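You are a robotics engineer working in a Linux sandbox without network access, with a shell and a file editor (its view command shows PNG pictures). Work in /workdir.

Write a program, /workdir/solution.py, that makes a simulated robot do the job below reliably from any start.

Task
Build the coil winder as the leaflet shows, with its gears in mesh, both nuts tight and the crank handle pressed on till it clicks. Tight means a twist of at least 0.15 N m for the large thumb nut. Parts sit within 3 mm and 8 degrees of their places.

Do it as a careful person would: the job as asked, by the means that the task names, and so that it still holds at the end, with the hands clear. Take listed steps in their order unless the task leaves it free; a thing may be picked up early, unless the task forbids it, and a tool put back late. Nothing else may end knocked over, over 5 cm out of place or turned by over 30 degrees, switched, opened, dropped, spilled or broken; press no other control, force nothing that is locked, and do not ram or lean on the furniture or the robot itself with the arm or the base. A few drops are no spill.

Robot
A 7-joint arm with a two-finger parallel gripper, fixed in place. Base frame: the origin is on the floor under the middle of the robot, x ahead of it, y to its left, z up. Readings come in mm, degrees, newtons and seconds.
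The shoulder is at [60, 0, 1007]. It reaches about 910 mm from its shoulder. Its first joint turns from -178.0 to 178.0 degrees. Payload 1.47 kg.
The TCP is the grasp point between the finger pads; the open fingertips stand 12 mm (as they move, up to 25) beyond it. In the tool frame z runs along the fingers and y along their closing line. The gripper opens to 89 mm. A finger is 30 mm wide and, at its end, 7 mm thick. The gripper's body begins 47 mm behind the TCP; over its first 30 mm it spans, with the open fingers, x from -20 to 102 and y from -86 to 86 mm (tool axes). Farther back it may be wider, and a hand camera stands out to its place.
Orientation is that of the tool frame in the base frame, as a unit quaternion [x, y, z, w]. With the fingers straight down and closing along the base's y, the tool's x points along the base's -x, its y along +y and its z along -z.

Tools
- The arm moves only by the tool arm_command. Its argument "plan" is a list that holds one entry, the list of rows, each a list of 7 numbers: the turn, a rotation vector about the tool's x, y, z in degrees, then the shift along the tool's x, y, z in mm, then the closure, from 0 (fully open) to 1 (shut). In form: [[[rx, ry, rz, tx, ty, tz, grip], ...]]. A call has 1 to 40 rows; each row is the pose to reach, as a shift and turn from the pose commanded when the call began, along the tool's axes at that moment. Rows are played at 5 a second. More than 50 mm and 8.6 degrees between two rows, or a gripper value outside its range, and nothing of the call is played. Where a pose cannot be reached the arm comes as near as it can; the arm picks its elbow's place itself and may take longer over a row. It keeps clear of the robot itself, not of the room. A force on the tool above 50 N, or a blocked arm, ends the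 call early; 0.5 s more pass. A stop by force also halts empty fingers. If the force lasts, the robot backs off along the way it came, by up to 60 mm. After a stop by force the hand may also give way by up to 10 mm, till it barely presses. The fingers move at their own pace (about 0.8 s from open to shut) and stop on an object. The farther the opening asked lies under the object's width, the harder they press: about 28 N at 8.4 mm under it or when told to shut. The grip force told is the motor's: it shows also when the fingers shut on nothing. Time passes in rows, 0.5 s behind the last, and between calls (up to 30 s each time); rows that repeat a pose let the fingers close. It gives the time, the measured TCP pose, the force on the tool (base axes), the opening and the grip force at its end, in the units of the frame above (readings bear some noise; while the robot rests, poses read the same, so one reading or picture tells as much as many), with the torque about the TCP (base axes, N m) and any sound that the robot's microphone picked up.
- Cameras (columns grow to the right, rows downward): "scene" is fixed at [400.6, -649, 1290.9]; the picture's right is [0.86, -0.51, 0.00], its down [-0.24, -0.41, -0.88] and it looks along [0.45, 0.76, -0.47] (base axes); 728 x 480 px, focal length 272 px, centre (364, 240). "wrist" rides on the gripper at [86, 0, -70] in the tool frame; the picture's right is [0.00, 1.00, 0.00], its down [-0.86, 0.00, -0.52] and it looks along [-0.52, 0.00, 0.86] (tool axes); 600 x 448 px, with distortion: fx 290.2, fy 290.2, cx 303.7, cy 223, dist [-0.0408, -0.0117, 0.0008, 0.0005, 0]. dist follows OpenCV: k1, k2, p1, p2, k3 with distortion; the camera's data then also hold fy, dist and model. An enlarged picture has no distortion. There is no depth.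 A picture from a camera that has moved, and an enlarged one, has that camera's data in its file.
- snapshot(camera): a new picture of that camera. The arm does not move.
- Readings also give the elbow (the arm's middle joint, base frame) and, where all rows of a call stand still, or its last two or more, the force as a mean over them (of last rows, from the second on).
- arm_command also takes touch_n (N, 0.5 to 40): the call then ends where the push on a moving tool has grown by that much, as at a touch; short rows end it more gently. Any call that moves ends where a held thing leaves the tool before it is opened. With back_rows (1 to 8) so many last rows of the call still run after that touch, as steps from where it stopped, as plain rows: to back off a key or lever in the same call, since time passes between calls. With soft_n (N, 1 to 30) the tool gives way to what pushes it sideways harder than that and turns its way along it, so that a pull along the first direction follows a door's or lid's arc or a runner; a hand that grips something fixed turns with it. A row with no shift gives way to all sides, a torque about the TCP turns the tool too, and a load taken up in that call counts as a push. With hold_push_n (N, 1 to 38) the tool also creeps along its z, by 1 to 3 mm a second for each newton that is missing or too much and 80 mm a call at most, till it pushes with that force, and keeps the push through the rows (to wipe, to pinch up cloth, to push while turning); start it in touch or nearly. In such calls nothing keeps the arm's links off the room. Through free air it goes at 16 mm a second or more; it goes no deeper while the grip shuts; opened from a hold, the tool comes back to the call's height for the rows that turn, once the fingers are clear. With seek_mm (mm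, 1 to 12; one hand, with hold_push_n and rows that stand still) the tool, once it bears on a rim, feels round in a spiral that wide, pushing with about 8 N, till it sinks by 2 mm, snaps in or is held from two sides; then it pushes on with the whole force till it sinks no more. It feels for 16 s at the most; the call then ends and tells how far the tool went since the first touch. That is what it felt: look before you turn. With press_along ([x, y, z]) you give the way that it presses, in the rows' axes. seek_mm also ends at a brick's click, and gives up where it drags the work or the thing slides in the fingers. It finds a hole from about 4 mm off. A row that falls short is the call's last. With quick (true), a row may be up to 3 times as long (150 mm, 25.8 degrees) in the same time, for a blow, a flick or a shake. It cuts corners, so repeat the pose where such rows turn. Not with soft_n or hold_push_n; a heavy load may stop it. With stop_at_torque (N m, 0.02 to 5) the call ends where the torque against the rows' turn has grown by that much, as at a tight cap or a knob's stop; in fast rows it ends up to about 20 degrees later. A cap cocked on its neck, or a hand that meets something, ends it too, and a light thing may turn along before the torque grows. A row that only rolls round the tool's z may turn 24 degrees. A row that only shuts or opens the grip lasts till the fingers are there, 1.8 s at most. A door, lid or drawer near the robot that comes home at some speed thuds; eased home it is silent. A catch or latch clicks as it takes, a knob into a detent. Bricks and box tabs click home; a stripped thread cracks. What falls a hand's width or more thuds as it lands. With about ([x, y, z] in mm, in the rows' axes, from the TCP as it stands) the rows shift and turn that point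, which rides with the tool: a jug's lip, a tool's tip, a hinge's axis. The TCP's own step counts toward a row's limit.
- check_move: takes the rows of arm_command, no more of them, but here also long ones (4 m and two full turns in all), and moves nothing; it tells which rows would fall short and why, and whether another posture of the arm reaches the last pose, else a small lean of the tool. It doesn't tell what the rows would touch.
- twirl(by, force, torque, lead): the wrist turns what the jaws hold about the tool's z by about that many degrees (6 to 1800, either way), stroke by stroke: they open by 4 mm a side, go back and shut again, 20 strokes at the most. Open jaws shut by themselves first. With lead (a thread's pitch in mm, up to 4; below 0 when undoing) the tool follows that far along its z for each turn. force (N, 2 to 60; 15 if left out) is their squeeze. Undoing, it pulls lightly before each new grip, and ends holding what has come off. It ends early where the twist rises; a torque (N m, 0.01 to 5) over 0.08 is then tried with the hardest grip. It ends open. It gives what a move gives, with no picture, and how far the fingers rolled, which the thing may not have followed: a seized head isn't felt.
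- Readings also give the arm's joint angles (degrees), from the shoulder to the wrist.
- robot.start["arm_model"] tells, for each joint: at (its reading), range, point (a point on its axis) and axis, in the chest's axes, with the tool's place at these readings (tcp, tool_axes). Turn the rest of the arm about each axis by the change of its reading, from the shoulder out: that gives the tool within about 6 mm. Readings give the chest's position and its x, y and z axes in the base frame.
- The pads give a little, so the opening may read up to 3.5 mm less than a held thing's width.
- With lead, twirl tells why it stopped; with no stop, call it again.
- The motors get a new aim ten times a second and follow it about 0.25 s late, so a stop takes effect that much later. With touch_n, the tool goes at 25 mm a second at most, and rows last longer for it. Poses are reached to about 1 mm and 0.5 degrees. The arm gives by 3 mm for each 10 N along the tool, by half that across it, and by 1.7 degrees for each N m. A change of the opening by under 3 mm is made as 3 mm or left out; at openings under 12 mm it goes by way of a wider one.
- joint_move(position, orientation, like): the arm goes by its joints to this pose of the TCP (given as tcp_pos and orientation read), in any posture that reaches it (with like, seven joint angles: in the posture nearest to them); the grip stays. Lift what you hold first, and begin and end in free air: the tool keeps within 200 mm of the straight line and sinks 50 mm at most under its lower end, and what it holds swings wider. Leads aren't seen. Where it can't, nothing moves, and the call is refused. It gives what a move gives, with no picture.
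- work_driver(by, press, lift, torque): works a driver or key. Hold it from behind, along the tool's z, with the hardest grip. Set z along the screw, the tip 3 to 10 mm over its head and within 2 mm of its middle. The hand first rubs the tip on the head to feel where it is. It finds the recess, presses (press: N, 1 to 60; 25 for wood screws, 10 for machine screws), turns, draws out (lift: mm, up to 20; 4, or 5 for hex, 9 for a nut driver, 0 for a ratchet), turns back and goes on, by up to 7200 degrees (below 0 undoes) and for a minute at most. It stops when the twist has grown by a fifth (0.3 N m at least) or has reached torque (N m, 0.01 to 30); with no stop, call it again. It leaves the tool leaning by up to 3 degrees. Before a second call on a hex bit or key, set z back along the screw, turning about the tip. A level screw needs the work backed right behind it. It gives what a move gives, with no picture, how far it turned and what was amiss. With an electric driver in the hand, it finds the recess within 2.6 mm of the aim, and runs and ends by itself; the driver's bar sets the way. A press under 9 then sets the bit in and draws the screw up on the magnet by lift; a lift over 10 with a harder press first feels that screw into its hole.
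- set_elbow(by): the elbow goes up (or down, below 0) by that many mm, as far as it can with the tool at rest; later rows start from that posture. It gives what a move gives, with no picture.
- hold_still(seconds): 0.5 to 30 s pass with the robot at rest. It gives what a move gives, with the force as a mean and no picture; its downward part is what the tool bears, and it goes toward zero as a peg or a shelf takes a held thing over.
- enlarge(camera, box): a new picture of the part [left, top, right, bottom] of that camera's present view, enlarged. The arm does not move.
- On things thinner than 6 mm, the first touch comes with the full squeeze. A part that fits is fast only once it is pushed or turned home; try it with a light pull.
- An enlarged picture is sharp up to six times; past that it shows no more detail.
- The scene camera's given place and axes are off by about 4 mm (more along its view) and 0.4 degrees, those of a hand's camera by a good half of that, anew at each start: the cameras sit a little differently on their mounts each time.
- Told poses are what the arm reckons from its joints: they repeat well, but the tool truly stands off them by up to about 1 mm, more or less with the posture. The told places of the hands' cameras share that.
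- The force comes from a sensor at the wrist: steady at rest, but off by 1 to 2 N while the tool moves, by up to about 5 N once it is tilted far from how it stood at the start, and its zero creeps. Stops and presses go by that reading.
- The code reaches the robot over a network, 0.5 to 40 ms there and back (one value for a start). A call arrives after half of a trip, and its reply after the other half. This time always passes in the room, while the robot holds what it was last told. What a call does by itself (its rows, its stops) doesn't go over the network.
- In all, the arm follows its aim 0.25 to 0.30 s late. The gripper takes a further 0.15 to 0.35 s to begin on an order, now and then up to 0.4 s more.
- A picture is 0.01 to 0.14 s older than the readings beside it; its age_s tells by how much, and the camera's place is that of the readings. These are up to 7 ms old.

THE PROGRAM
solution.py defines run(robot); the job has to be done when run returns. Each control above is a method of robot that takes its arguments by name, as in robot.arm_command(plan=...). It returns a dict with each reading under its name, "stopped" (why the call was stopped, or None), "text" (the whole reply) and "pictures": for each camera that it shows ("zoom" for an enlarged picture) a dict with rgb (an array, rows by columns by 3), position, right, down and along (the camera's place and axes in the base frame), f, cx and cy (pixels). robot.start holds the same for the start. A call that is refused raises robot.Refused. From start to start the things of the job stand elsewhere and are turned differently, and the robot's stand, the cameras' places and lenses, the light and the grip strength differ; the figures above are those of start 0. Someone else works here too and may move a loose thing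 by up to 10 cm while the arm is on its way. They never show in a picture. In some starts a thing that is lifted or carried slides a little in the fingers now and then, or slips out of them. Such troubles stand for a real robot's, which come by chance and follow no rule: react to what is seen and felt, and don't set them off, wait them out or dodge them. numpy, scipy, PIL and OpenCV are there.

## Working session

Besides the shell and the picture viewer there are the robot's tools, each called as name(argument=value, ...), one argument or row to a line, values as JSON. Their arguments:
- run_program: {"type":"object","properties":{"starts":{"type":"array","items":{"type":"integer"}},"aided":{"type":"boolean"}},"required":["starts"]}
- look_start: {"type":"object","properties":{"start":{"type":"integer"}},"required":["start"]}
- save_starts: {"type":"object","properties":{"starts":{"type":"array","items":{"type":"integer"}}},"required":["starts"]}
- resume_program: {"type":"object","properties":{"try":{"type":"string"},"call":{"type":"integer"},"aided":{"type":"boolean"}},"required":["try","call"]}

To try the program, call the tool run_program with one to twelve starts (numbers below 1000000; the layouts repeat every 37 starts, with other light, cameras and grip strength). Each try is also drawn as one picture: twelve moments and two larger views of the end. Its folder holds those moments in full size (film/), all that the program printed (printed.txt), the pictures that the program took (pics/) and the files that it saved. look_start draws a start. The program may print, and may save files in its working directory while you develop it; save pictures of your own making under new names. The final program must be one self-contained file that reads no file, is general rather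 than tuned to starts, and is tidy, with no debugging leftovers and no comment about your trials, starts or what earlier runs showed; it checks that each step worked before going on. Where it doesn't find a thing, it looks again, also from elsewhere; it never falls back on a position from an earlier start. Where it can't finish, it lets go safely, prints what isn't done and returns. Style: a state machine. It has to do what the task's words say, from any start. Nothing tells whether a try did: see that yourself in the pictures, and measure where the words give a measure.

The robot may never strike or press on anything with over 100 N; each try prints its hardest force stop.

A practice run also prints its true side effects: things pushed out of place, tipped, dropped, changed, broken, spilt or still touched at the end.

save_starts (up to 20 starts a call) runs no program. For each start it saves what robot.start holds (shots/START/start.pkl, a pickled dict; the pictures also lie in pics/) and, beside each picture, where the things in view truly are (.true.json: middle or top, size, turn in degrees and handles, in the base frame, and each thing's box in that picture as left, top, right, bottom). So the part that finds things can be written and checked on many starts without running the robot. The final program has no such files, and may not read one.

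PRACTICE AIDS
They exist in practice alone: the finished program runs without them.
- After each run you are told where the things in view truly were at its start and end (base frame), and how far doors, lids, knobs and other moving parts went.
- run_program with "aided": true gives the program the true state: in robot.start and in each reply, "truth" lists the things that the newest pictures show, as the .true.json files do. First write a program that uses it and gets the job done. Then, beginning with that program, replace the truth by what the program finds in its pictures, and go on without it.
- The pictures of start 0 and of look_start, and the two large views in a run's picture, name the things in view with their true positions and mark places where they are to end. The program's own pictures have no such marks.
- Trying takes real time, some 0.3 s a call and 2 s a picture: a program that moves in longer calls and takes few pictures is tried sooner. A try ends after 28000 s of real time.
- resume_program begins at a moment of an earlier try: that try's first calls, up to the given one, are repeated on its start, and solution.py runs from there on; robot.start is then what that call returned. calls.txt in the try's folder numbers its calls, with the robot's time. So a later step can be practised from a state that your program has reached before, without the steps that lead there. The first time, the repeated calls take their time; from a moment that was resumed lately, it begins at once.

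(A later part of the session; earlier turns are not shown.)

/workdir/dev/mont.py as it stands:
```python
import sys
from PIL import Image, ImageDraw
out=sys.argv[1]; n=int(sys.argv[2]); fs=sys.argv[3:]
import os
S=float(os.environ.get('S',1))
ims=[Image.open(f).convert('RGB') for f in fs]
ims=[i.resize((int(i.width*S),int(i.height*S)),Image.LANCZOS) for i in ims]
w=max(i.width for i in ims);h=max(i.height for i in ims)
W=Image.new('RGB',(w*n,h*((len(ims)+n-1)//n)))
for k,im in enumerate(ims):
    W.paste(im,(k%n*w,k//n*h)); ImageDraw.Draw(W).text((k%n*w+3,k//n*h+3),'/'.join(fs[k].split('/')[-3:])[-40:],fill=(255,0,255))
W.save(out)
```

```bash
cd /workdir && for s in 129 130 148; do echo "=== $s"; awk '/DROPPED/{buf=""} {buf=buf"\n"$0} END{print buf}' runs/033_start$s/log.txt | grep -v 'TRUTH\|^  #\|TEXT' | cut -c1-140 | sed 's/ d=\[[^]]*\]//' | head -60; done; echo; awk '/DROPPED/{buf=""} {buf=buf"\n"$0} END{print buf}' runs/033_start124/log.txt | grep  'grasp\|SETB\|PART' | cut -c1-140
```

```text
=== 129

DROPPED bobbin [58. 27.  0.] ([66.0, 114.0, 16.0], 180)
SETBACK .
== call 1039 t=1936.8 recover the bobbin on the yellow gear
== call 1043 t=1941.3 inspect the bobbin on the yellow gear
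== call 1044 t=1946.7 check the bobbin on the yellow gear
 fit402 refined q=0.80 n=743 at=[494.38 396.89 730.2 ] yaw=-34.1 tilt=0.0
 fit403 refined q=0.80 n=743 at=[494.38 396.88 730.2 ] yaw=-34.1 tilt=0.0
 fit404 fit_turned q=0.06 n=201 at=[527.23 375.18 775.43] yaw=-49.2 tilt=0.0
 fit405 fit_turned q=0.05 n=201 at=[526.51 375.43 775.73] yaw=-21.5 tilt=0.0
 fit406 fit_turned q=0.05 n=203 at=[526.27 374.44 776.77] yaw=-57.2 tilt=0.0
 fit407 fit_turned q=0.09 n=204 at=[525.93 373.73 777.16] yaw=-33.3 tilt=0.0
 fit408 fit_turned q=0.08 n=198 at=[525.97 375.79 780.04] yaw=-58.3 tilt=0.0
 fit409 fit_turned q=0.07 n=202 at=[526.09 375.81 779.68] yaw=-33.2 tilt=0.0
over 1.4546990733828125
SETBACK the bobbin is not seen at its place
== call 1046 t=1946.7 recover the bobbin on the yellow gear
== call 1050 t=1951.8 locate the bobbin on the yellow gear
== call 1050 t=1951.8 search_base the bobbin on the yellow gear
 fit410 refined q=0.83 n=855 at=[494.85 396.81 730.2 ] yaw=-34.2 tilt=0.0
 fit411 refined q=0.81 n=855 at=[494.82 396.73 730.2 ] yaw=-34.4 tilt=0.0
== call 1052 t=1954.6 survey the bobbin on the yellow gear
== call 1068 t=1985.4 locate the bobbin on the yellow gear
 fit412 fit_turned q=0.80 n=180 at=[613.65 454.96 730.17] yaw=1.9 tilt=0.0
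 fit413 fit_turned q=0.94 n=183 at=[613.62 455.   730.1 ] yaw=18.5 tilt=0.0
== call 1071 t=1993.1 pick the bobbin on the yellow gear
PART bobbin [ 65. 115.  16.] 0 true ([65.0, 115.0, 16.0], 180)
SETBACK there is no way to take the bobbin
== call 1071 t=1993.1 recover the bobbin on the yellow gear
== call 1075 t=1998.1 locate the bobbin on the yellow gear
== call 1075 t=1998.1 search_base the bobbin on the yellow gear
 fit414 refined q=0.88 n=931 at=[494.94 396.92 730.2 ] yaw=-34.1 tilt=0.0
 fit415 refined q=0.83 n=932 at=[494.72 396.57 730.2 ] yaw=-34.4 tilt=0.0
== call 1077 t=2001.4 survey the bobbin on the yellow gear
== call 1093 t=2031.1 locate the bobbin on the yellow gear
 fit416 fit_turned q=0.95 n=183 at=[613.43 454.89 730.39] yaw=14.8 tilt=0.0
 fit417 fit_turned q=0.88 n=183 at=[613.41 454.93 730.27] yaw=20.6 tilt=0.0
== call 1096 t=2037.7 pick the bobbin on the yellow gear
PART bobbin [ 66. 114.  16.] 0 true ([65.0, 114.0, 16.0], 180)
SETBACK there is no way to take the bobbin
== call 1096 t=2037.7 recover the bobbin on the yellow gear
== call 1100 t=2042.6 locate the bobbin on the yellow gear
== call 1100 t=2042.6 search_base the bobbin on the yellow gear
 fit418 refined q=0.89 n=878 at=[495.21 397.51 730.2 ] yaw=-34.0 tilt=0.0
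 fit419 refined q=0.88 n=878 at=[495.21 397.52 730.2 ] yaw=-34.0 tilt=0.0
== call 1102 t=2046.1 survey the bobbin on the yellow gear
== call 1118 t=2073.4 locate the bobbin on the yellow gear
 fit420 fit_turned q=0.97 n=185 at=[613.47 455.08 730.28] yaw=15.1 tilt=0.0
 fit421 fit_turned q=0.92 n=185 at=[613.42 455.15 730.07] yaw=19.3 tilt=0.0
== call 1121 t=2081.7 pick the bobbin on the yellow gear
PART bobbin [ 66. 114.  16.] 0 true ([65.0, 114.0, 16.0], 180)
SETBACK there is no way to take the bobbin
== call 1121 t=2081.7 recover the bobbin on the yellow gear
== call 1125 t=2086.7 locate the bobbin on the yellow gear
== call 1125 t=2086.7 give_up the bobbin on the yellow gear
RESULT FAILED bobbin ([66.0, 114.0, 16.0], 180) setbacks 5 dropped 1936.8 ([65.0, 114.0, 16.0], 180)
== call 1125 t=2086.7 retire the bobbin on the yellow gear
=== 130

DROPPED bobbin [-9. 30.  0.] ([14.0, 48.0, 24.0], 114)
SETBACK .
== call 520 t=952.9 recover the bobbin on the yellow gear
== call 524 t=957.4 inspect the bobbin on the yellow gear
== call 526 t=967.5 check the bobbin on the yellow gear
 fit252 refined q=0.72 n=633 at=[626.25 258.74 729.91] yaw=-82.9 tilt=0.0
 fit253 refined q=0.72 n=633 at=[626.26 258.73 729.91] yaw=-82.9 tilt=0.0
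 fit254 fit_turned q=0.13 n=208 at=[629.54 221.07 774.8 ] yaw=126.9 tilt=0.0
 fit255 fit_turned q=0.12 n=207 at=[630.93 221.12 775.38] yaw=141.9 tilt=0.0
 fit256 fit_turned q=0.18 n=201 at=[629.19 221.66 778.68] yaw=113.9 tilt=0.0
 fit257 fit_turned q=0.17 n=201 at=[629.18 221.74 778.62] yaw=143.6 tilt=0.0
 fit258 fit_turned q=0.16 n=190 at=[631.6  222.51 788.03] yaw=110.8 tilt=0.0
 fit259 fit_turned q=0.13 n=193 at=[631.77 222.58 787.92] yaw=142.0 tilt=0.0
over 3.2723763941143034
SETBACK the bobbin is not seen at its place
== call 528 t=967.5 recover the bobbin on the yellow gear
== call 532 t=972.6 locate the bobbin on the yellow gear
 fit260 fit_turned q=0.15 n=171 at=[679.64 245.83 730.05] yaw=5.6 tilt=0.0
 fit261 fit_turned q=0.14 n=171 at=[678.83 246.62 729.93] yaw=36.1 tilt=0.0
 fit262 fit_fallen q=0.23 n=192 at=[693.93 235.86 748.9 ] yaw=144.9 tilt=89.7
 fit263 fit_fallen q=0.22 n=185 at=[695.29 249.15 749.01] yaw=-178.4 tilt=88.4
 fit264 fit_fallen q=0.21 n=193 at=[692.94 236.3  749.  ] yaw=132.2 tilt=88.2
outlines 0.40540540540540543 [675.63 248.74 754.91] -177.10398511604856 60.543365380270615 730.4975112809167
== call 541 t=997.8 locate the bobbin on the yellow gear
== call 541 t=997.8 search_base the bobbin on the yellow gear
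 fit265 refined q=0.77 n=856 at=[626.82 258.85 729.91] yaw=-82.8 tilt=0.0
 fit266 refined q=0.70 n=856 at=[627.88 258.92 729.91] yaw=-82.8 tilt=0.0
 fit267 fit_turned q=0.15 n=142 at=[677.75 254.69 774.  ] yaw=7.8 tilt=0.0
 fit268 fit_turned q=0.21 n=141 at=[677.48 254.27 773.84] yaw=28.6 tilt=0.0
 fit269 fit_fallen q=0.20 n=197 at=[688.88 270.53 793.05] yaw=34.9 tilt=90.5
 fit270 fit_fallen q=0.22 n=209 at=[686.59 273.97 793.04] yaw=-141.9 tilt=89.2
 fit271 fit_fallen q=0.22 n=194 at=[692.31 262.48 792.9 ] yaw=-156.2 tilt=88.8
outlines 0.22972972972972974 [674.78 253.75 762.13] -38.83859353568647 129.75942959640008 737.294929323223
== call 552 t=1026.9 survey the bobbin on the yellow gear
== call 568 t=1057.0 locate the bobbin on the yellow gear
== call 568 t=1057.0 search_base the bobbin on the yellow gear
 fit272 refined q=0.79 n=921 at=[626.87 258.96 729.91] yaw=-82.8 tilt=0.0
 fit273 refined q=0.71 n=920 at=[627.37 258.99 729.91] yaw=-82.8 tilt=0.0
 fit274 fit_turned q=0.25 n=143 at=[678.13 244.57 773.81] yaw=10.8 tilt=0.0
 fit275 fit_turned q=0.16 n=156 at=[677.5  243.75 773.85] yaw=22.4 tilt=0.0
 fit276 fit_fallen q=0.17 n=194 at=[691.34 238.38 792.83] yaw=-25.0 tilt=91.3
 fit277 fit_fallen q=0.19 n=215 at=[661.31 254.45 793.01] yaw=-10.5 tilt=90.0
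 fit278 fit_fallen q=0.15 n=216 at=[660.77 257.85 792.9 ] yaw=153.3 tilt=90.1
== call 577 t=1078.2 survey the bobbin on the yellow gear
== call 593 t=1108.5 locate the bobbin on the yellow gear
 fit279 fit_turned q=0.17 n=169 at=[683.94 255.21 730.12] yaw=-14.9 tilt=0.0
 fit280 fit_turned q=0.16 n=169 at=[684.26 255.38 730.12] yaw=15.1 tilt=0.0
 fit281 fit_fallen q=0.23 n=187 at=[694.19 235.02 748.98] yaw=146.2 tilt=88.9
 fit282 fit_fallen q=0.25 n=192 at=[692.98 236.06 749.06] yaw=132.0 tilt=88.4
 fit283 fit_fallen q=0.16 n=212 at=[672.82 239.6  748.87] yaw=59.8 tilt=89.1
outlines 0.2972972972972973 [676.05 248.56 753.25] 90.36479322205103 69.79633078120662 729.8919955148853
== call 603 t=1135.1 locate the bobbin on the yellow gear
 fit284 fit_turned q=0.16 n=202 at=[ 582.98 -309.49  730.11] yaw=1.4 tilt=0.0
 fit285 fit_turned q=0.17 n=204 at=[ 583.02 -309.37  729.84] yaw=32.5 tilt=0.0
 fit286 fit_fallen q=0.14 n=186 at=[ 585.13 -327.27  749.06] yaw=96.4 tilt=88.8
 fit287 fit_fallen q=0.23 n=181 at=[ 582.78 -324.    748.91] yaw=119.6 tilt=90.0
 fit288 fit_fallen q=0.23 n=214 at=[ 603.59 -306.78  748.99] yaw=-179.9 tilt=88.5
== call 608 t=1147.9 locate the bobbin on the yellow gear
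== call 608 t=1147.9 search_base the bobbin on the yellow gear
=== 148

DROPPED handle [-64. -17.   0.] ([-131.0, -77.0, 9.0], 87)
SETBACK .
== call 572 t=938.9 recover the handle on the wheel
== call 576 t=943.3 inspect the handle on the wheel
== call 577 t=946.6 check the handle on the wheel
 fit344 refined q=0.74 n=974 at=[539.25 340.99 730.13] yaw=-94.1 tilt=0.0
 fit345 refined q=0.74 n=974 at=[539.25 340.99 730.13] yaw=-94.1 tilt=0.0
 fit346 fit_turned q=0.10 n=139 at=[545.46 399.52 787.44] yaw=-4.1 tilt=0.0
 fit347 fit_turned q=0.12 n=136 at=[549.72 399.14 786.44] yaw=-16.1 tilt=0.0
over -1.199312887183396
SETBACK the handle is not seen at its place
== call 579 t=946.6 recover the handle on the wheel
== call 583 t=951.5 locate the handle on the wheel
 fit348 fit_turned q=0.13 n=154 at=[478.74 479.22 729.99] yaw=0.0 tilt=0.0
 fit349 fit_fallen q=0.16 n=186 at=[465.61 480.75 756.7 ] yaw=-180.0 tilt=180.0
 fit350 fit_fallen q=0.12 n=185 at=[479.58 479.08 756.88] yaw=180.0 tilt=180.0
 fit351 fit_fallen q=0.27 n=186 at=[471.92 485.45 756.68] yaw=180.0 tilt=180.0
 fit352 fit_fallen q=0.67 n=165 at=[462.61 487.42 738.2 ] yaw=-101.9 tilt=87.3
 fit353 fit_fallen q=0.18 n=193 at=[485.5  474.46 738.43] yaw=153.8 tilt=86.8
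 fit354 fit_fallen q=0.19 n=194 at=[487.41 478.25 738.31] yaw=162.6 tilt=84.7
 fit355 fit_fallen q=0.28 n=165 at=[479.67 467.1  739.4 ] yaw=-48.8 tilt=90.6
 fit356 fit_fallen q=0.15 n=183 at=[461.4  486.45 739.32] yaw=152.6 tilt=92.4
 fit357 fit_fallen q=0.18 n=184 at=[461.16 485.96 739.32] yaw=162.7 tilt=95.0
== call 586 t=955.1 pick the handle on the wheel
PART handle [-131.  -77.    9.] 87 true ([-131.0, -77.0, 9.0], 87)
grasp 18.2 (np.float64(-97.25851646375698), np.float64(14.999999999999998)) True 87.337735801754
 fit358 pick q=0.86 n=173 at=[462.67 487.26 738.5 ] yaw=-98.3 tilt=87.0
 fit359 fit_held q=0.72 n=137 at=[462.64 487.69 803.49] yaw=-109.1 tilt=87.3
== call 592 t=971.1 set_down the handle on the wheel
 fit360 fit_held q=0.73 n=136 at=[423.84 428.31 802.52] yaw=18.6 tilt=87.6
== call 599 t=987.9 locate the handle on the wheel
 fit361 fit_turned q=0.20 n=157 at=[429.31 441.35 730.1 ] yaw=-0.0 tilt=0.0
 fit362 fit_fallen q=0.18 n=186 at=[428.85 450.19 757.04] yaw=180.0 tilt=180.0
 fit363 fit_fallen q=0.11 n=186 at=[430.93 441.16 756.57] yaw=180.0 tilt=180.0
 fit364 fit_fallen q=0.19 n=186 at=[427.29 440.95 756.81] yaw=180.0 tilt=180.0
 fit365 fit_fallen q=0.88 n=177 at=[424.57 428.58 738.11] yaw=113.0 tilt=87.2
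 fit366 fit_fallen q=0.16 n=182 at=[432.75 429.9  738.43] yaw=107.6 tilt=88.9
 fit367 fit_fallen q=0.19 n=175 at=[418.13 430.67 738.3 ] yaw=64.0 tilt=88.1
 fit368 fit_fallen q=0.22 n=201 at=[425.77 454.7  739.43] yaw=87.2 tilt=91.1
 fit369 fit_fallen q=0.15 n=200 at=[426.15 455.79 739.39] yaw=107.0 tilt=91.3
 fit370 fit_fallen q=0.12 n=201 at=[429.47 454.26 739.34] yaw=62.3 tilt=91.5
== call 602 t=991.1 pick the handle on the wheel
PART handle [ -93. -120.    9.] 87 true ([-93.0, -120.0, 9.0], 87)
grasp 4.8 (np.float64(31.848066071936387), np.float64(-25.000000000000004)) True 87.24490710524788
 fit371 pick q=0.61 n=138 at=[424.03 427.81 738.01] yaw=110.2 tilt=86.9
 fit372 fit_held q=0.81 n=100 at=[424.22 427.53 802.77] yaw=103.5 tilt=87.4
== call 608 t=1002.3 set_down the handle on the wheel
SETBACK the arm stopped on its way: stopped in row 27: the held thing left the tool; the commanded pose is now the measured one
== call 609 t=1008.1 recover the handle on the wheel
== call 613 t=1012.9 locate the handle on the wheel
== call 613 t=1012.9 search_base the handle on the wheel
 fit373 refined q=0.74 n=906 at=[540.12 341.25 730.13] yaw=-94.2 tilt=0.0
 fit374 refined q=0.76 n=908 at=[540.22 341.25 730.13] yaw=-94.3 tilt=0.0
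== call 615 t=1016.6 survey the handle on the wheel
== call 631 t=1045.5 locate the handle on the wheel
 fit375 fit_turned q=0.14 n=159 at=[ 540.03 -166.25  730.02] yaw=0.0 tilt=0.0
 fit376 fit_fallen q=0.11 n=186 at=[ 541.49 -164.55  756.92] yaw=180.0 tilt=180.0
 fit377 fit_fallen q=0.11 n=186 at=[ 544.05 -164.18  756.95] yaw=180.0 tilt=180.0
 fit378 fit_fallen q=0.14 n=186 at=[ 539.18 -167.53  757.09] yaw=180.0 tilt=180.0

SETBACK .
SETBACK the yellow gear is not seen at its place
PART yellow gear [71. 77. 12.] 105 true ([71.0, 79.0, 11.0], 107)
grasp 22.5 (np.float64(47.52922565967094), np.float64(-24.999999999999996)) True 105.11913296675688
SETBACK the fingers met something on their way to the yellow gear
PART yellow gear [71. 77. 11.] 104 true ([71.0, 79.0, 11.0], 107)
grasp 30.7 (np.float64(47.40439963173267), np.float64(-24.999999999999996)) True 103.73828026820377
SETBACK the fingers met something on their way to the yellow gear
PART yellow gear [71. 78. 12.] 104 true ([71.0, 79.0, 11.0], 107)
grasp 33.8 (np.float64(48.04575701666454), np.float64(-12.0)) True 104.12783035550558
SETBACK the fingers met something on their way to the yellow gear
PART yellow gear [71. 77. 11.] 105 true ([71.0, 79.0, 11.0], 107)
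grasp 33.6 (np.float64(47.710285122607786), np.float64(0.0)) True 105.06182869079173
SETBACK the fingers met something on their way to the yellow gear
PART yellow gear [71. 77. 11.] 104 true ([70.0, 78.0, 11.0], 107)
grasp 34.5 (np.float64(-131.7396001422327), np.float64(-1.7655625192200634e-31)) True 103.56691243127979
SETBACK the fingers met something on their way to the yellow gear
PART yellow gear [71. 77. 11.] 104 true ([70.0, 78.0, 11.0], 107)
grasp 37.4 (np.float64(-130.44937464707454), np.float64(0.0)) True 103.72066120627676
SETBACK the fingers met something on their way to the yellow gear
PART yellow gear [71. 77. 11.] 104 true ([70.0, 78.0, 11.0], 107)
grasp 37.5 (np.float64(49.61185481136155), np.float64(-25.000000000000004)) True 103.84155977278036
SETBACK the fingers met something on their way to the yellow gear
PART yellow gear [71. 77. 11.] 104 true ([70.0, 78.0, 11.0], 107)
```

```bash
cd /workdir && cat src/50_arm.py; cat dev/dropstat.py | head -30; python3 dev/dropstat.py 'runs/0[23]*' 2>&1 | tail -50 | cut -c1-170
```

```text
# ---------------------------------------------------------------- the arm


class Setback(Exception):
    """A step did not work out."""


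def resampled(poses, mm, degrees, eased=True):
    """Poses along the way through the given ones (without the first), at most mm and degrees apart."""
    steps = [difference(b, a) for a, b in zip(poses, poses[1:])]
    lengths = [max(np.linalg.norm(s[:3]) / mm, math.degrees(np.linalg.norm(s[3:])) / degrees, 1e-6) for s in steps]
    marks = np.r_[0, np.cumsum(lengths)]
    count = math.ceil(marks[-1] * (1.3 if eased else 1.0))
    shares = np.arange(1, count + 1) / count
    if eased:
        shares = (shares + (1 - np.cos(np.pi * shares)) / 2) / 2
    places = np.minimum(np.interp(shares * marks[-1], marks, np.arange(len(marks))), len(steps) - 1e-9)
    return [nudged(poses[int(place)], steps[int(place)] * (place % 1)) for place in places]


class Arm:
    """Moves the hand and takes pictures, in terms of poses in the base frame."""

    def __init__(self, robot):
        self.robot = robot
        self.correction = np.eye(4)
        self.grip = 1 - robot.start['gripper_width'] / FULL_OPENING
        self.lens = None
        self.clicked = False
        self._take(robot.start)

    def _take(self, reply, aim=None):
        """Notes a reply; aim, the pose that rows count from, is the measured one unless it is known better."""
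        self.reply = reply
        self.clicked |= any(sound in str(reply.get('heard', '')) for sound in ('click', 'snap'))
        self.opening = float(reply['gripper_width'])
        self.tool = pose(Rotation.from_quat(reply['orientation']).as_matrix(), reply['tcp_pos'])
        known = aim is not None and not reply['stopped'] and np.linalg.norm(difference(aim, self.tool)[:3]) < 2.0
        self.aim = nudged(aim, 0.3 * difference(self.tool, aim)) if known else self.tool
        return reply

    @property
    def force(self):
        return np.array(self.reply.get('mean force', self.reply['force']), float)

    @property
    def twist(self):
        """The torque on the hand about the vertical, which a nut's resistance raises."""
        return self.reply['wrist_torque'][2]

    @property
    def flipped(self):
        """Whether the wrist is bent the other way than the planning takes it to be."""
        angles = self.reply['joint angles']
        return angles[5] < 0 or abs(angles[4]) > 140

    def view(self):
        """The wrist camera's whole picture."""
        self.lens = View(self.robot.snapshot(camera='wrist')['pictures']['wrist'], self.correction, round(self.opening))
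        return self.lens

    def zoom(self, centre, radius):
        """An enlarged picture of the ball of this radius about centre."""
        lens = self.lens or self.view()
        x, y, depth = apply(inverse(self.tool @ MOUNT @ self.correction), centre)
        scale, size = lens.f / max(depth, 30.0), np.array([lens.width, lens.height], float)
        half = np.minimum(np.array([1.34, 1.0]) * max(37.0, radius * scale), size / 2)
        middle = np.clip((lens.cx + x * scale, lens.cy + y * scale), half, size - half)
        box = [int(round(v)) for v in np.r_[middle - half, middle + half]]
        picture = self.robot.enlarge(camera='wrist', box=box)['pictures']['zoom']
        return View(picture, self.correction, round(self.opening))

    def zooms(self, kind, T):
        return [self.zoom(apply(T, centre), radius) for centre, radius in kind.spots]

    def rows(self, poses):
        steps = [inverse(self.aim) @ T for T in poses]
        grip = float(np.clip(self.grip, 0, 1))
        return [[*np.degrees(vector_of(S[:3, :3])).tolist(), *S[:3, 3].tolist(), grip] for S in steps]

    def play(self, poses, **options):
        """Goes through the poses; returns why it stopped early, or None."""
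        for first in range(0, len(poses), 40):
            batch = poses[first:first + 40]
            reply = self._take(self.robot.arm_command(plan=[self.rows(batch)], **options), batch[-1])
            if reply['stopped']:
                return reply['stopped']
        return None

    def follow(self, *ways, mm=30.0, degrees=6.0):
        """Goes through free air along each of the ways, a list of poses, slowing down between them."""
        poses, start = [], self.aim
        for way in ways:
            poses += resampled([start] + list(way), mm, degrees)
            start = way[-1]
        stopped = self.play(poses + [start])
        if stopped:
            raise Setback(f'the arm stopped on its way: {stopped}')

    def move(self, *goals, **options):
        self.follow(*([goal] for goal in goals), **options)

    def rise(self, height):
        self.move(shifted(self.aim, height * UP), mm=15.0)

    def settle(self, goal):
        """Moves to goal, and again if the arm ends far off."""
        for _ in range(2):
            error = difference(goal, self.tool)
            if np.linalg.norm(error[:3]) < 0.8 and math.degrees(np.linalg.norm(error[3:])) < 0.25:
                return
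            self.move(goal, mm=15.0)

    def feel(self, goal, newtons, mm):
        """Goes towards goal by mm a row until it touches something; returns whether it did."""
        return self.play(resampled([self.aim, goal], mm, 2.0, eased=False), touch_n=newtons) is not None

    def seek(self, newtons, mm):
        """Presses straight down, feeling round for a way in."""
        self.play([self.aim] * 2, hold_push_n=newtons, seek_mm=mm, press_along=(-self.aim[2, :3]).tolist())

    def open_to(self, opening):
        self.grip = 1 - min(opening, FULL_OPENING) / FULL_OPENING
        self.play([self.aim] * 2)

    def shut(self):
        self.grip = 1.0
        self.play([self.aim] * 2)

    def lift_elbow(self):
        """Brings the elbow back to the top when it has wandered to one side."""
        sideways = direction(heading(wrist_joint(self.tool)) + 90)
        if abs((self.reply['elbow'] - SHOULDER) @ sideways) > 70:
            self._take(self.robot.set_elbow(by=150))

    def jump(self, goal, like):
        """Goes by the joints, to the posture nearest to like."""
        self._take(self.robot.joint_move(position=goal[:3, 3].tolist(), like=[float(a) for a in like],
                                         orientation=Rotation.from_matrix(goal[:3, :3]).as_quat().tolist()))
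import glob,re,sys,numpy as np
for f in sorted(sum([glob.glob(f'/workdir/runs/{g}/log.txt') for g in sys.argv[1:]],[])):
    base=None; L=open(f).read().split('\n'); t0=None; st=''
    for i,l in enumerate(L):
        m=re.search(r'(calibrate|refined).*at=\[\s*([-\d.]+)\s+([-\d.]+).*yaw=([-\d.]+)',l)
        if m: base=np.array([float(m[2]),float(m[3])]); yaw=np.radians(float(m[4]))
        if l.startswith('=='): st=' '.join(l.split()[4:8])
        m=re.match(r'  #.* t=([\d.]+) p=\[(.*?)\].* w=([\d.]+)',l)
        if m:
            t=float(m[1]); p=np.array(eval(m[2]))
            if st.startswith('pick') and 'rows=2 ' in l: t0=t
            if 'left the tool' in l and base is not None:
                d=p[:2]-base; loc=np.array([d@[np.cos(yaw),np.sin(yaw)],d@[-np.sin(yaw),np.cos(yaw)]])
                tr=[x.strip()[6:] for x in L[i:i+14] if 'TRUTH' in x]
                print(f.split('/')[3],st,'dt=%.1f'%(t-t0),'local',loc.round(),'z',p[2],tr[-1:] )
```

```bash
cd /workdir && cat src/35_finding.py; ls runs/033_start128/pics | tail -30 | tr '\n' ' '
```

```text
# ---------------------------------------------------------------- finding things

HUES = {'red': (340, 369), 'orange': (9, 31), 'yellow': (31, 65), 'teal': (160, 198),
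        'blue': (205, 243), 'purple': (248, 295)}


class Wall:
    """The line along the feet of the leaflets, which stand behind the work."""

    def __init__(self, angle, distance):
        self.normal, self.distance = direction(angle), distance

    def gap(self, points):
        """How far the points are in front of the line."""
        return self.distance - np.asarray(points)[..., :2] @ self.normal[:2]


def find_wall(views):
    """The longest straight step from the grey bench up to white card."""
    def best_line(angles, distances, half):
        scores = np.zeros((len(angles), len(distances)))
        for row, angle in enumerate(angles):
            along = np.arange(-600, 900, 12.0)[None, :, None] * direction(angle + 90)
            line = distances[:, None, None] * direction(angle) + along + BENCH_Z * UP
            for view in views:
                front, back = (view.project(line + s * half * direction(angle)) for s in (-1, 1))
                seen = view.inside(front) & view.inside(back)
                front, back = (view.sample(p, 0.7).min(-1) + 5 for p in (front, back))
                scores[row] += (np.clip(back / front - 1.1, -0.1, 0.25) * seen * (front > 60)).sum(1)
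        row, column = np.unravel_index(scores.argmax(), scores.shape)
        return angles[row], distances[column]

    angle, distance = best_line(np.arange(-60, 91, 1.5), np.arange(500, 1000, 5.0), 7.0)
    return Wall(*best_line(angle + np.arange(-2, 2.1, 0.25), distance + np.arange(-20, 21.0), 3.0))


class Blob:
    """A patch that stands out from the surface at level; doubt grows with a slanted or cut-off view of it."""

    def __init__(self, colour, outline, area, doubt, level):
        self.colour, self.outline, self.area, self.doubt = colour, outline, area, doubt
        centre, size, angle = cv2.minAreaRect(outline[:, :2].astype(np.float32))
        self.centre = np.array([*centre, level])
        self.length, self.width = max(size), min(size)
        self.angle = angle if size[0] > size[1] else angle + 90

    def distance(self, points):
        """From the points to the patch's edge, below zero inside it."""
        offset = (points - self.centre) @ turn('z', self.angle)
        along = np.maximum(np.abs(offset[..., 0]) - (self.length - self.width) / 2, 0)
        return np.hypot(along, offset[..., 1]) - self.width / 2


def colour_masks(view, bench):
    """Masks by colour name, with the bench taken as neutral grey."""
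    image = view.smooth(0.7)
    image = image / np.median(image[bench], axis=0)
    hue, saturation, value = cv2.split(cv2.cvtColor(image.astype(np.float32), cv2.COLOR_RGB2HSV))
    masks = {}
    for name, (low, high) in HUES.items():
        least = 0.36 if name == 'blue' else 0.22
        masks[name] = ((hue - low) % 360 < high - low) & (saturation > least) & (saturation * value > 0.13)
    grey = image.mean(-1)
    small = cv2.resize(np.where(bench & (saturation < 0.2), grey, 1.0), None, fx=0.25, fy=0.25,
                       interpolation=cv2.INTER_AREA)
    window = int(np.clip(9 * view.f / (view.eye[2] - BENCH_Z), 6, 25)) * 2 + 1
    around = cv2.medianBlur(np.clip(small * 120, 0, 255).astype(np.uint8), window)
    around = cv2.resize(around, (view.width, view.height)).astype(np.float32) / 120
    masks['white'] = (grey > 1.16 * around) & (saturation < 0.16) & bench
    masks['black'] = (value < 0.58 * around) & (saturation * value < 0.16) & bench
    return masks


def find_blobs(view, wall, others=(), level=BENCH_Z):
    """The patches in this view, taken to lie on level, leaving out what others, a list of (shape, pose), hide."""
    grid = np.stack(np.meshgrid(np.arange(2, view.width + 2, 4), np.arange(2, view.height + 2, 4)), -1)
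    ground = view.on_level(grid, BENCH_Z)
    free = view.unhidden(ground.reshape(-1, 3), others).reshape(grid.shape[:2])
    free = cv2.erode(free.astype(np.uint8), np.ones((3, 3))) > 0
    free &= np.linalg.norm(ground - view.eye, axis=-1) < 2.2 * (view.eye[2] - BENCH_Z)

    def full(mask):
        return np.repeat(np.repeat(mask, 4, 0), 4, 1)[:view.height, :view.width]

    gap = wall.gap(ground)
    bench = full(free & (gap > 7) & (gap < BENCH_DEPTH - 4))
    near = full(free & (gap > 3) & (gap < BENCH_DEPTH + 30))
    if bench.sum() < 2000:
        return []
    border = cv2.erode(near.astype(np.uint8), np.ones((5, 5)), borderValue=0) == 0
    blobs = []
    for colour, mask in colour_masks(view, bench).items():
        mask = cv2.morphologyEx((mask & near).astype(np.uint8), cv2.MORPH_CLOSE, np.ones((3, 3)))
        for contour in cv2.findContours(mask, cv2.RETR_EXTERNAL, cv2.CHAIN_APPROX_NONE)[0]:
            pixels = contour[:, 0]
            if len(pixels) < 12:
                continue
            outline = view.on_level(pixels, level + (26 if colour == 'white' else 13))
            area = cv2.contourArea(outline[:, :2].astype(np.float32))
            if area > 90:
                slant = apart(outline.mean(0), view.eye) / (view.eye[2] - level)
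                cut_off = border[pixels[:, 1], pixels[:, 0]].any()
                blobs.append(Blob(colour, outline, area, slant + 2.0 * cut_off, level))
    coloured = [b for b in blobs if b.colour in HUES]
    return coloured + [b for b in blobs if b.colour not in HUES and b.length < 60 and b.width > 9
                       and all(c.distance(b.centre) > (0 if b.colour == 'white' else 7) for c in coloured)]


def has_colour(view, kind, T):
    """Whether the part's outline at T is filled with the part's colour, in a view that is mostly bench."""
    outline = cv2.convexHull(view.project(apply(T, kind.hull)).astype(np.int32))
    inside = cv2.fillConvexPoly(np.zeros(view.rgb.shape[:2], np.uint8), outline, 1) > 0
    if not 0 < inside.mean() < 0.8:
        return False
    colours = view.smooth(1.3)[inside] / np.median(view.smooth(1.3)[~inside], axis=0)
    value = colours.max(1)
    coloured = np.mean(np.ptp(colours, axis=1) > np.maximum(0.16, 0.22 * value))
    if kind.colour in HUES:
        return coloured > 0.35
    return coloured < 0.17 and (np.percentile(value, 85) > 1.25 if kind.colour == 'white' else np.median(value) < 0.65)


def merge_blobs(blobs):
    """Keeps the best sighting of each patch."""
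    kept = []
    for blob in sorted(blobs, key=lambda b: b.doubt):
        if all(k.colour != blob.colour or k.distance(blob.centre) > 6 for k in kept):
            kept.append(blob)
    return kept


def base_guesses(blobs):
    """Poses at which an orange, a teal and a yellow spot lie in a row as on the base."""
    spots = [[b for b in blobs if b.colour == colour and b.length < 45] for colour in SPOTS]
    guesses = []
    for first, middle, last in itertools.product(*spots):
        error = abs(apart(first.centre, last.centre) - 2 * AXLE) + apart((first.centre + last.centre) / 2, middle.centre)
        if error < 14:
            guesses.append((error, upright(middle.centre, heading(last.centre - first.centre))))
    return [T for _, T in sorted(guesses, key=lambda g: g[0])]
186_wrist.json 186_wrist.png 188_wrist.json 188_wrist.png 189_zoom.json 189_zoom.png 192_zoom.json 192_zoom.png 194_zoom.json 194_zoom.png 198_zoom.json 198_zoom.png 204_wrist.json 204_wrist.png 207_wrist.json 207_wrist.png 211_wrist.json 211_wrist.png 213_wrist.json 213_wrist.png 215_wrist.json 215_wrist.png 218_wrist.json 218_wrist.png 220_wrist.json 220_wrist.png 222_wrist.json 222_wrist.png 224_wrist.json 224_wrist.png 
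```

```bash
cd /workdir && python3 dev/dropstat.py '02[4-9]*' '03[0-2]*' 2>&1 | cut -c1-200; ls runs/033_start128/pics | head -70 | tr '\n' ' ' | sed 's/[0-9]*_[a-z]*.json//g'; ls runs/033_start128/*.jpg | sed -n 38,44p
```

```text
024_start13 pick the top plate dt=1.8 local [-314.   19.] z 830.4 []
024_start16 aim the wheel on dt=3.6 local [216. -29.] z 826.4 []
024_start19 aim the yellow gear dt=5.0 local [ 83. -34.] z 840.3 []
026_start3 aim the nut at dt=5.5 local [ 252. -132.] z 830.4 []
026_start6 aim the orange gear dt=4.0 local [ 14. -48.] z 836.1 ['orange crank gear [346.0, 271.0, 747.0] yaw 93.0 tilt 123']
027_start39 set_down the yellow gear dt=6.0 local [-103. -163.] z 832.0 ['yellow spindle gear [464.0, 231.0, 741.0] yaw -2.0 tilt 110']
027_start39 pick the nut at dt=1.7 local [ 305. -125.] z 822.8 []
027_start39 set_down the pillar at dt=5.9 local [  34. -112.] z 833.3 ['white pillar [441.0, 229.0, 739.0] yaw 14.0 tilt 90']
027_start41 pick the nut at dt=1.4 local [ 31. 198.] z 812.3 []
027_start41 aim the bobbin on dt=4.4 local [-226.  367.] z 821.0 []
027_start45 aim the riser on dt=3.8 local [-101.  174.] z 823.7 []
027_start45 pick the handle on dt=1.8 local [-233.   54.] z 825.8 ['black crank handle [441.0, 112.0, 739.0] yaw 177.0 tilt 87']
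027_start45 pick the handle on dt=1.6 local [-108.  174.] z 821.6 []
027_start47 pick the nut at dt=1.9 local [ -49. -106.] z 821.5 []
027_start49 aim the orange gear dt=3.8 local [161. 125.] z 839.0 []
028_start13 aim the riser on dt=4.6 local [109. -40.] z 832.0 []
028_start3 aim the wheel on dt=5.3 local [ -31. -109.] z 827.5 []
028_start47 aim the yellow gear dt=3.6 local [-315.  -52.] z 841.1 []
028_start52 aim the yellow gear dt=3.3 local [ -35. -218.] z 841.5 []
028_start6 set_down the handle on dt=4.0 local [325.  76.] z 856.9 ['black crank handle [568.0, 175.0, 739.0] yaw 42.0 tilt 87']
029_start37 pick the nut at dt=1.4 local [314. -31.] z 816.0 []
029_start41 aim the teal gear dt=4.4 local [105. -73.] z 835.6 []
029_start41 aim the teal gear dt=4.9 local [106.   1.] z 835.9 []
029_start41 aim the yellow gear dt=4.2 local [ 136. -107.] z 839.6 []
029_start41 set_down the yellow gear dt=3.7 local [ 206. -118.] z 835.0 ['yellow spindle gear [-391.0, 612.0, 16.0] yaw 7.0 tilt 0']
029_start43 pick the riser on dt=1.6 local [-186.   82.] z 821.2 []
029_start48 aim the riser on dt=3.7 local [-107.  -49.] z 829.2 []
029_start48 pick the yellow gear dt=1.6 local [159.  45.] z 832.7 []
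029_start51 aim the handle on dt=4.1 local [ 107. -125.] z 856.4 []
029_start51 pick the handle on dt=1.7 local [112. -92.] z 821.3 ['black crank handle [532.0, 150.0, 739.0] yaw 105.0 tilt 87']
030_start76 aim the teal gear dt=4.3 local [-180.  -10.] z 839.5 []
030_start81 pick the top plate dt=1.8 local [247.  48.] z 825.9 []
030_start81 pick the nut at dt=1.5 local [207. -29.] z 815.7 []
030_start81 pick the nut at dt=1.3 local [ -94. -105.] z 811.5 []
031_start84 aim the pillar at dt=8.1 local [89. -2.] z 833.9 ['white pillar [417.0, 176.0, 743.0] yaw -3.0 tilt 0']
031_start87 aim the nut at dt=6.0 local [-236.   75.] z 831.0 []
031_start89 aim the pillar at dt=4.2 local [-71. -32.] z 837.7 []
031_start89 aim the wheel on dt=9.0 local [109.  66.] z 825.2 []
031_start89 pick the handle on dt=1.4 local [367.  99.] z 822.0 []
032_start115 aim the pillar at dt=7.1 local [107. -41.] z 837.8 []
 000_scene.png  000_wrist.png  005_wrist.png  007_wrist.png  010_wrist.png  012_wrist.png  015_wrist.png  017_wrist.png  020_wrist.png  023_zoom.png  026_zoom.png  030_zoom.png  033_wrist.png  034_zoom.png  038_zoom.png  041_zoom.png  044_zoom.png  045_wrist.png  046_zoom.png  048_zoom.png  055_wrist.png  056_zoom.png  059_wrist.png  060_zoom.png  065_zoom.png  068_zoom.png  073_wrist.png  079_wrist.png  082_wrist.png  083_zoom.png  087_wrist.png  091_wrist.png  092_zoom.png  098_zoom.png  102_zoom.png runs/033_start128/fit038_fit_turned.jpg
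runs/033_start128/fit039_refined.jpg
runs/033_start128/fit040_refined.jpg
runs/033_start128/fit041_refined.jpg
runs/033_start128/fit042_refined.jpg
runs/033_start128/fit043_refined.jpg
runs/033_start128/fit044_refined.jpg
```

```bash
cd /workdir && S=0.8 python3 dev/mont.py /tmp/m1.png 3 runs/033_start128/fit039_refined.jpg runs/033_start128/fit041_refined.jpg runs/033_start128/fit043_refined.jpg runs/033_start127/fit218_refined.jpg runs/033_start127/fit220_fit_turned.jpg runs/033_start125/fit234_refined.jpg
```

```text
(no output)
```

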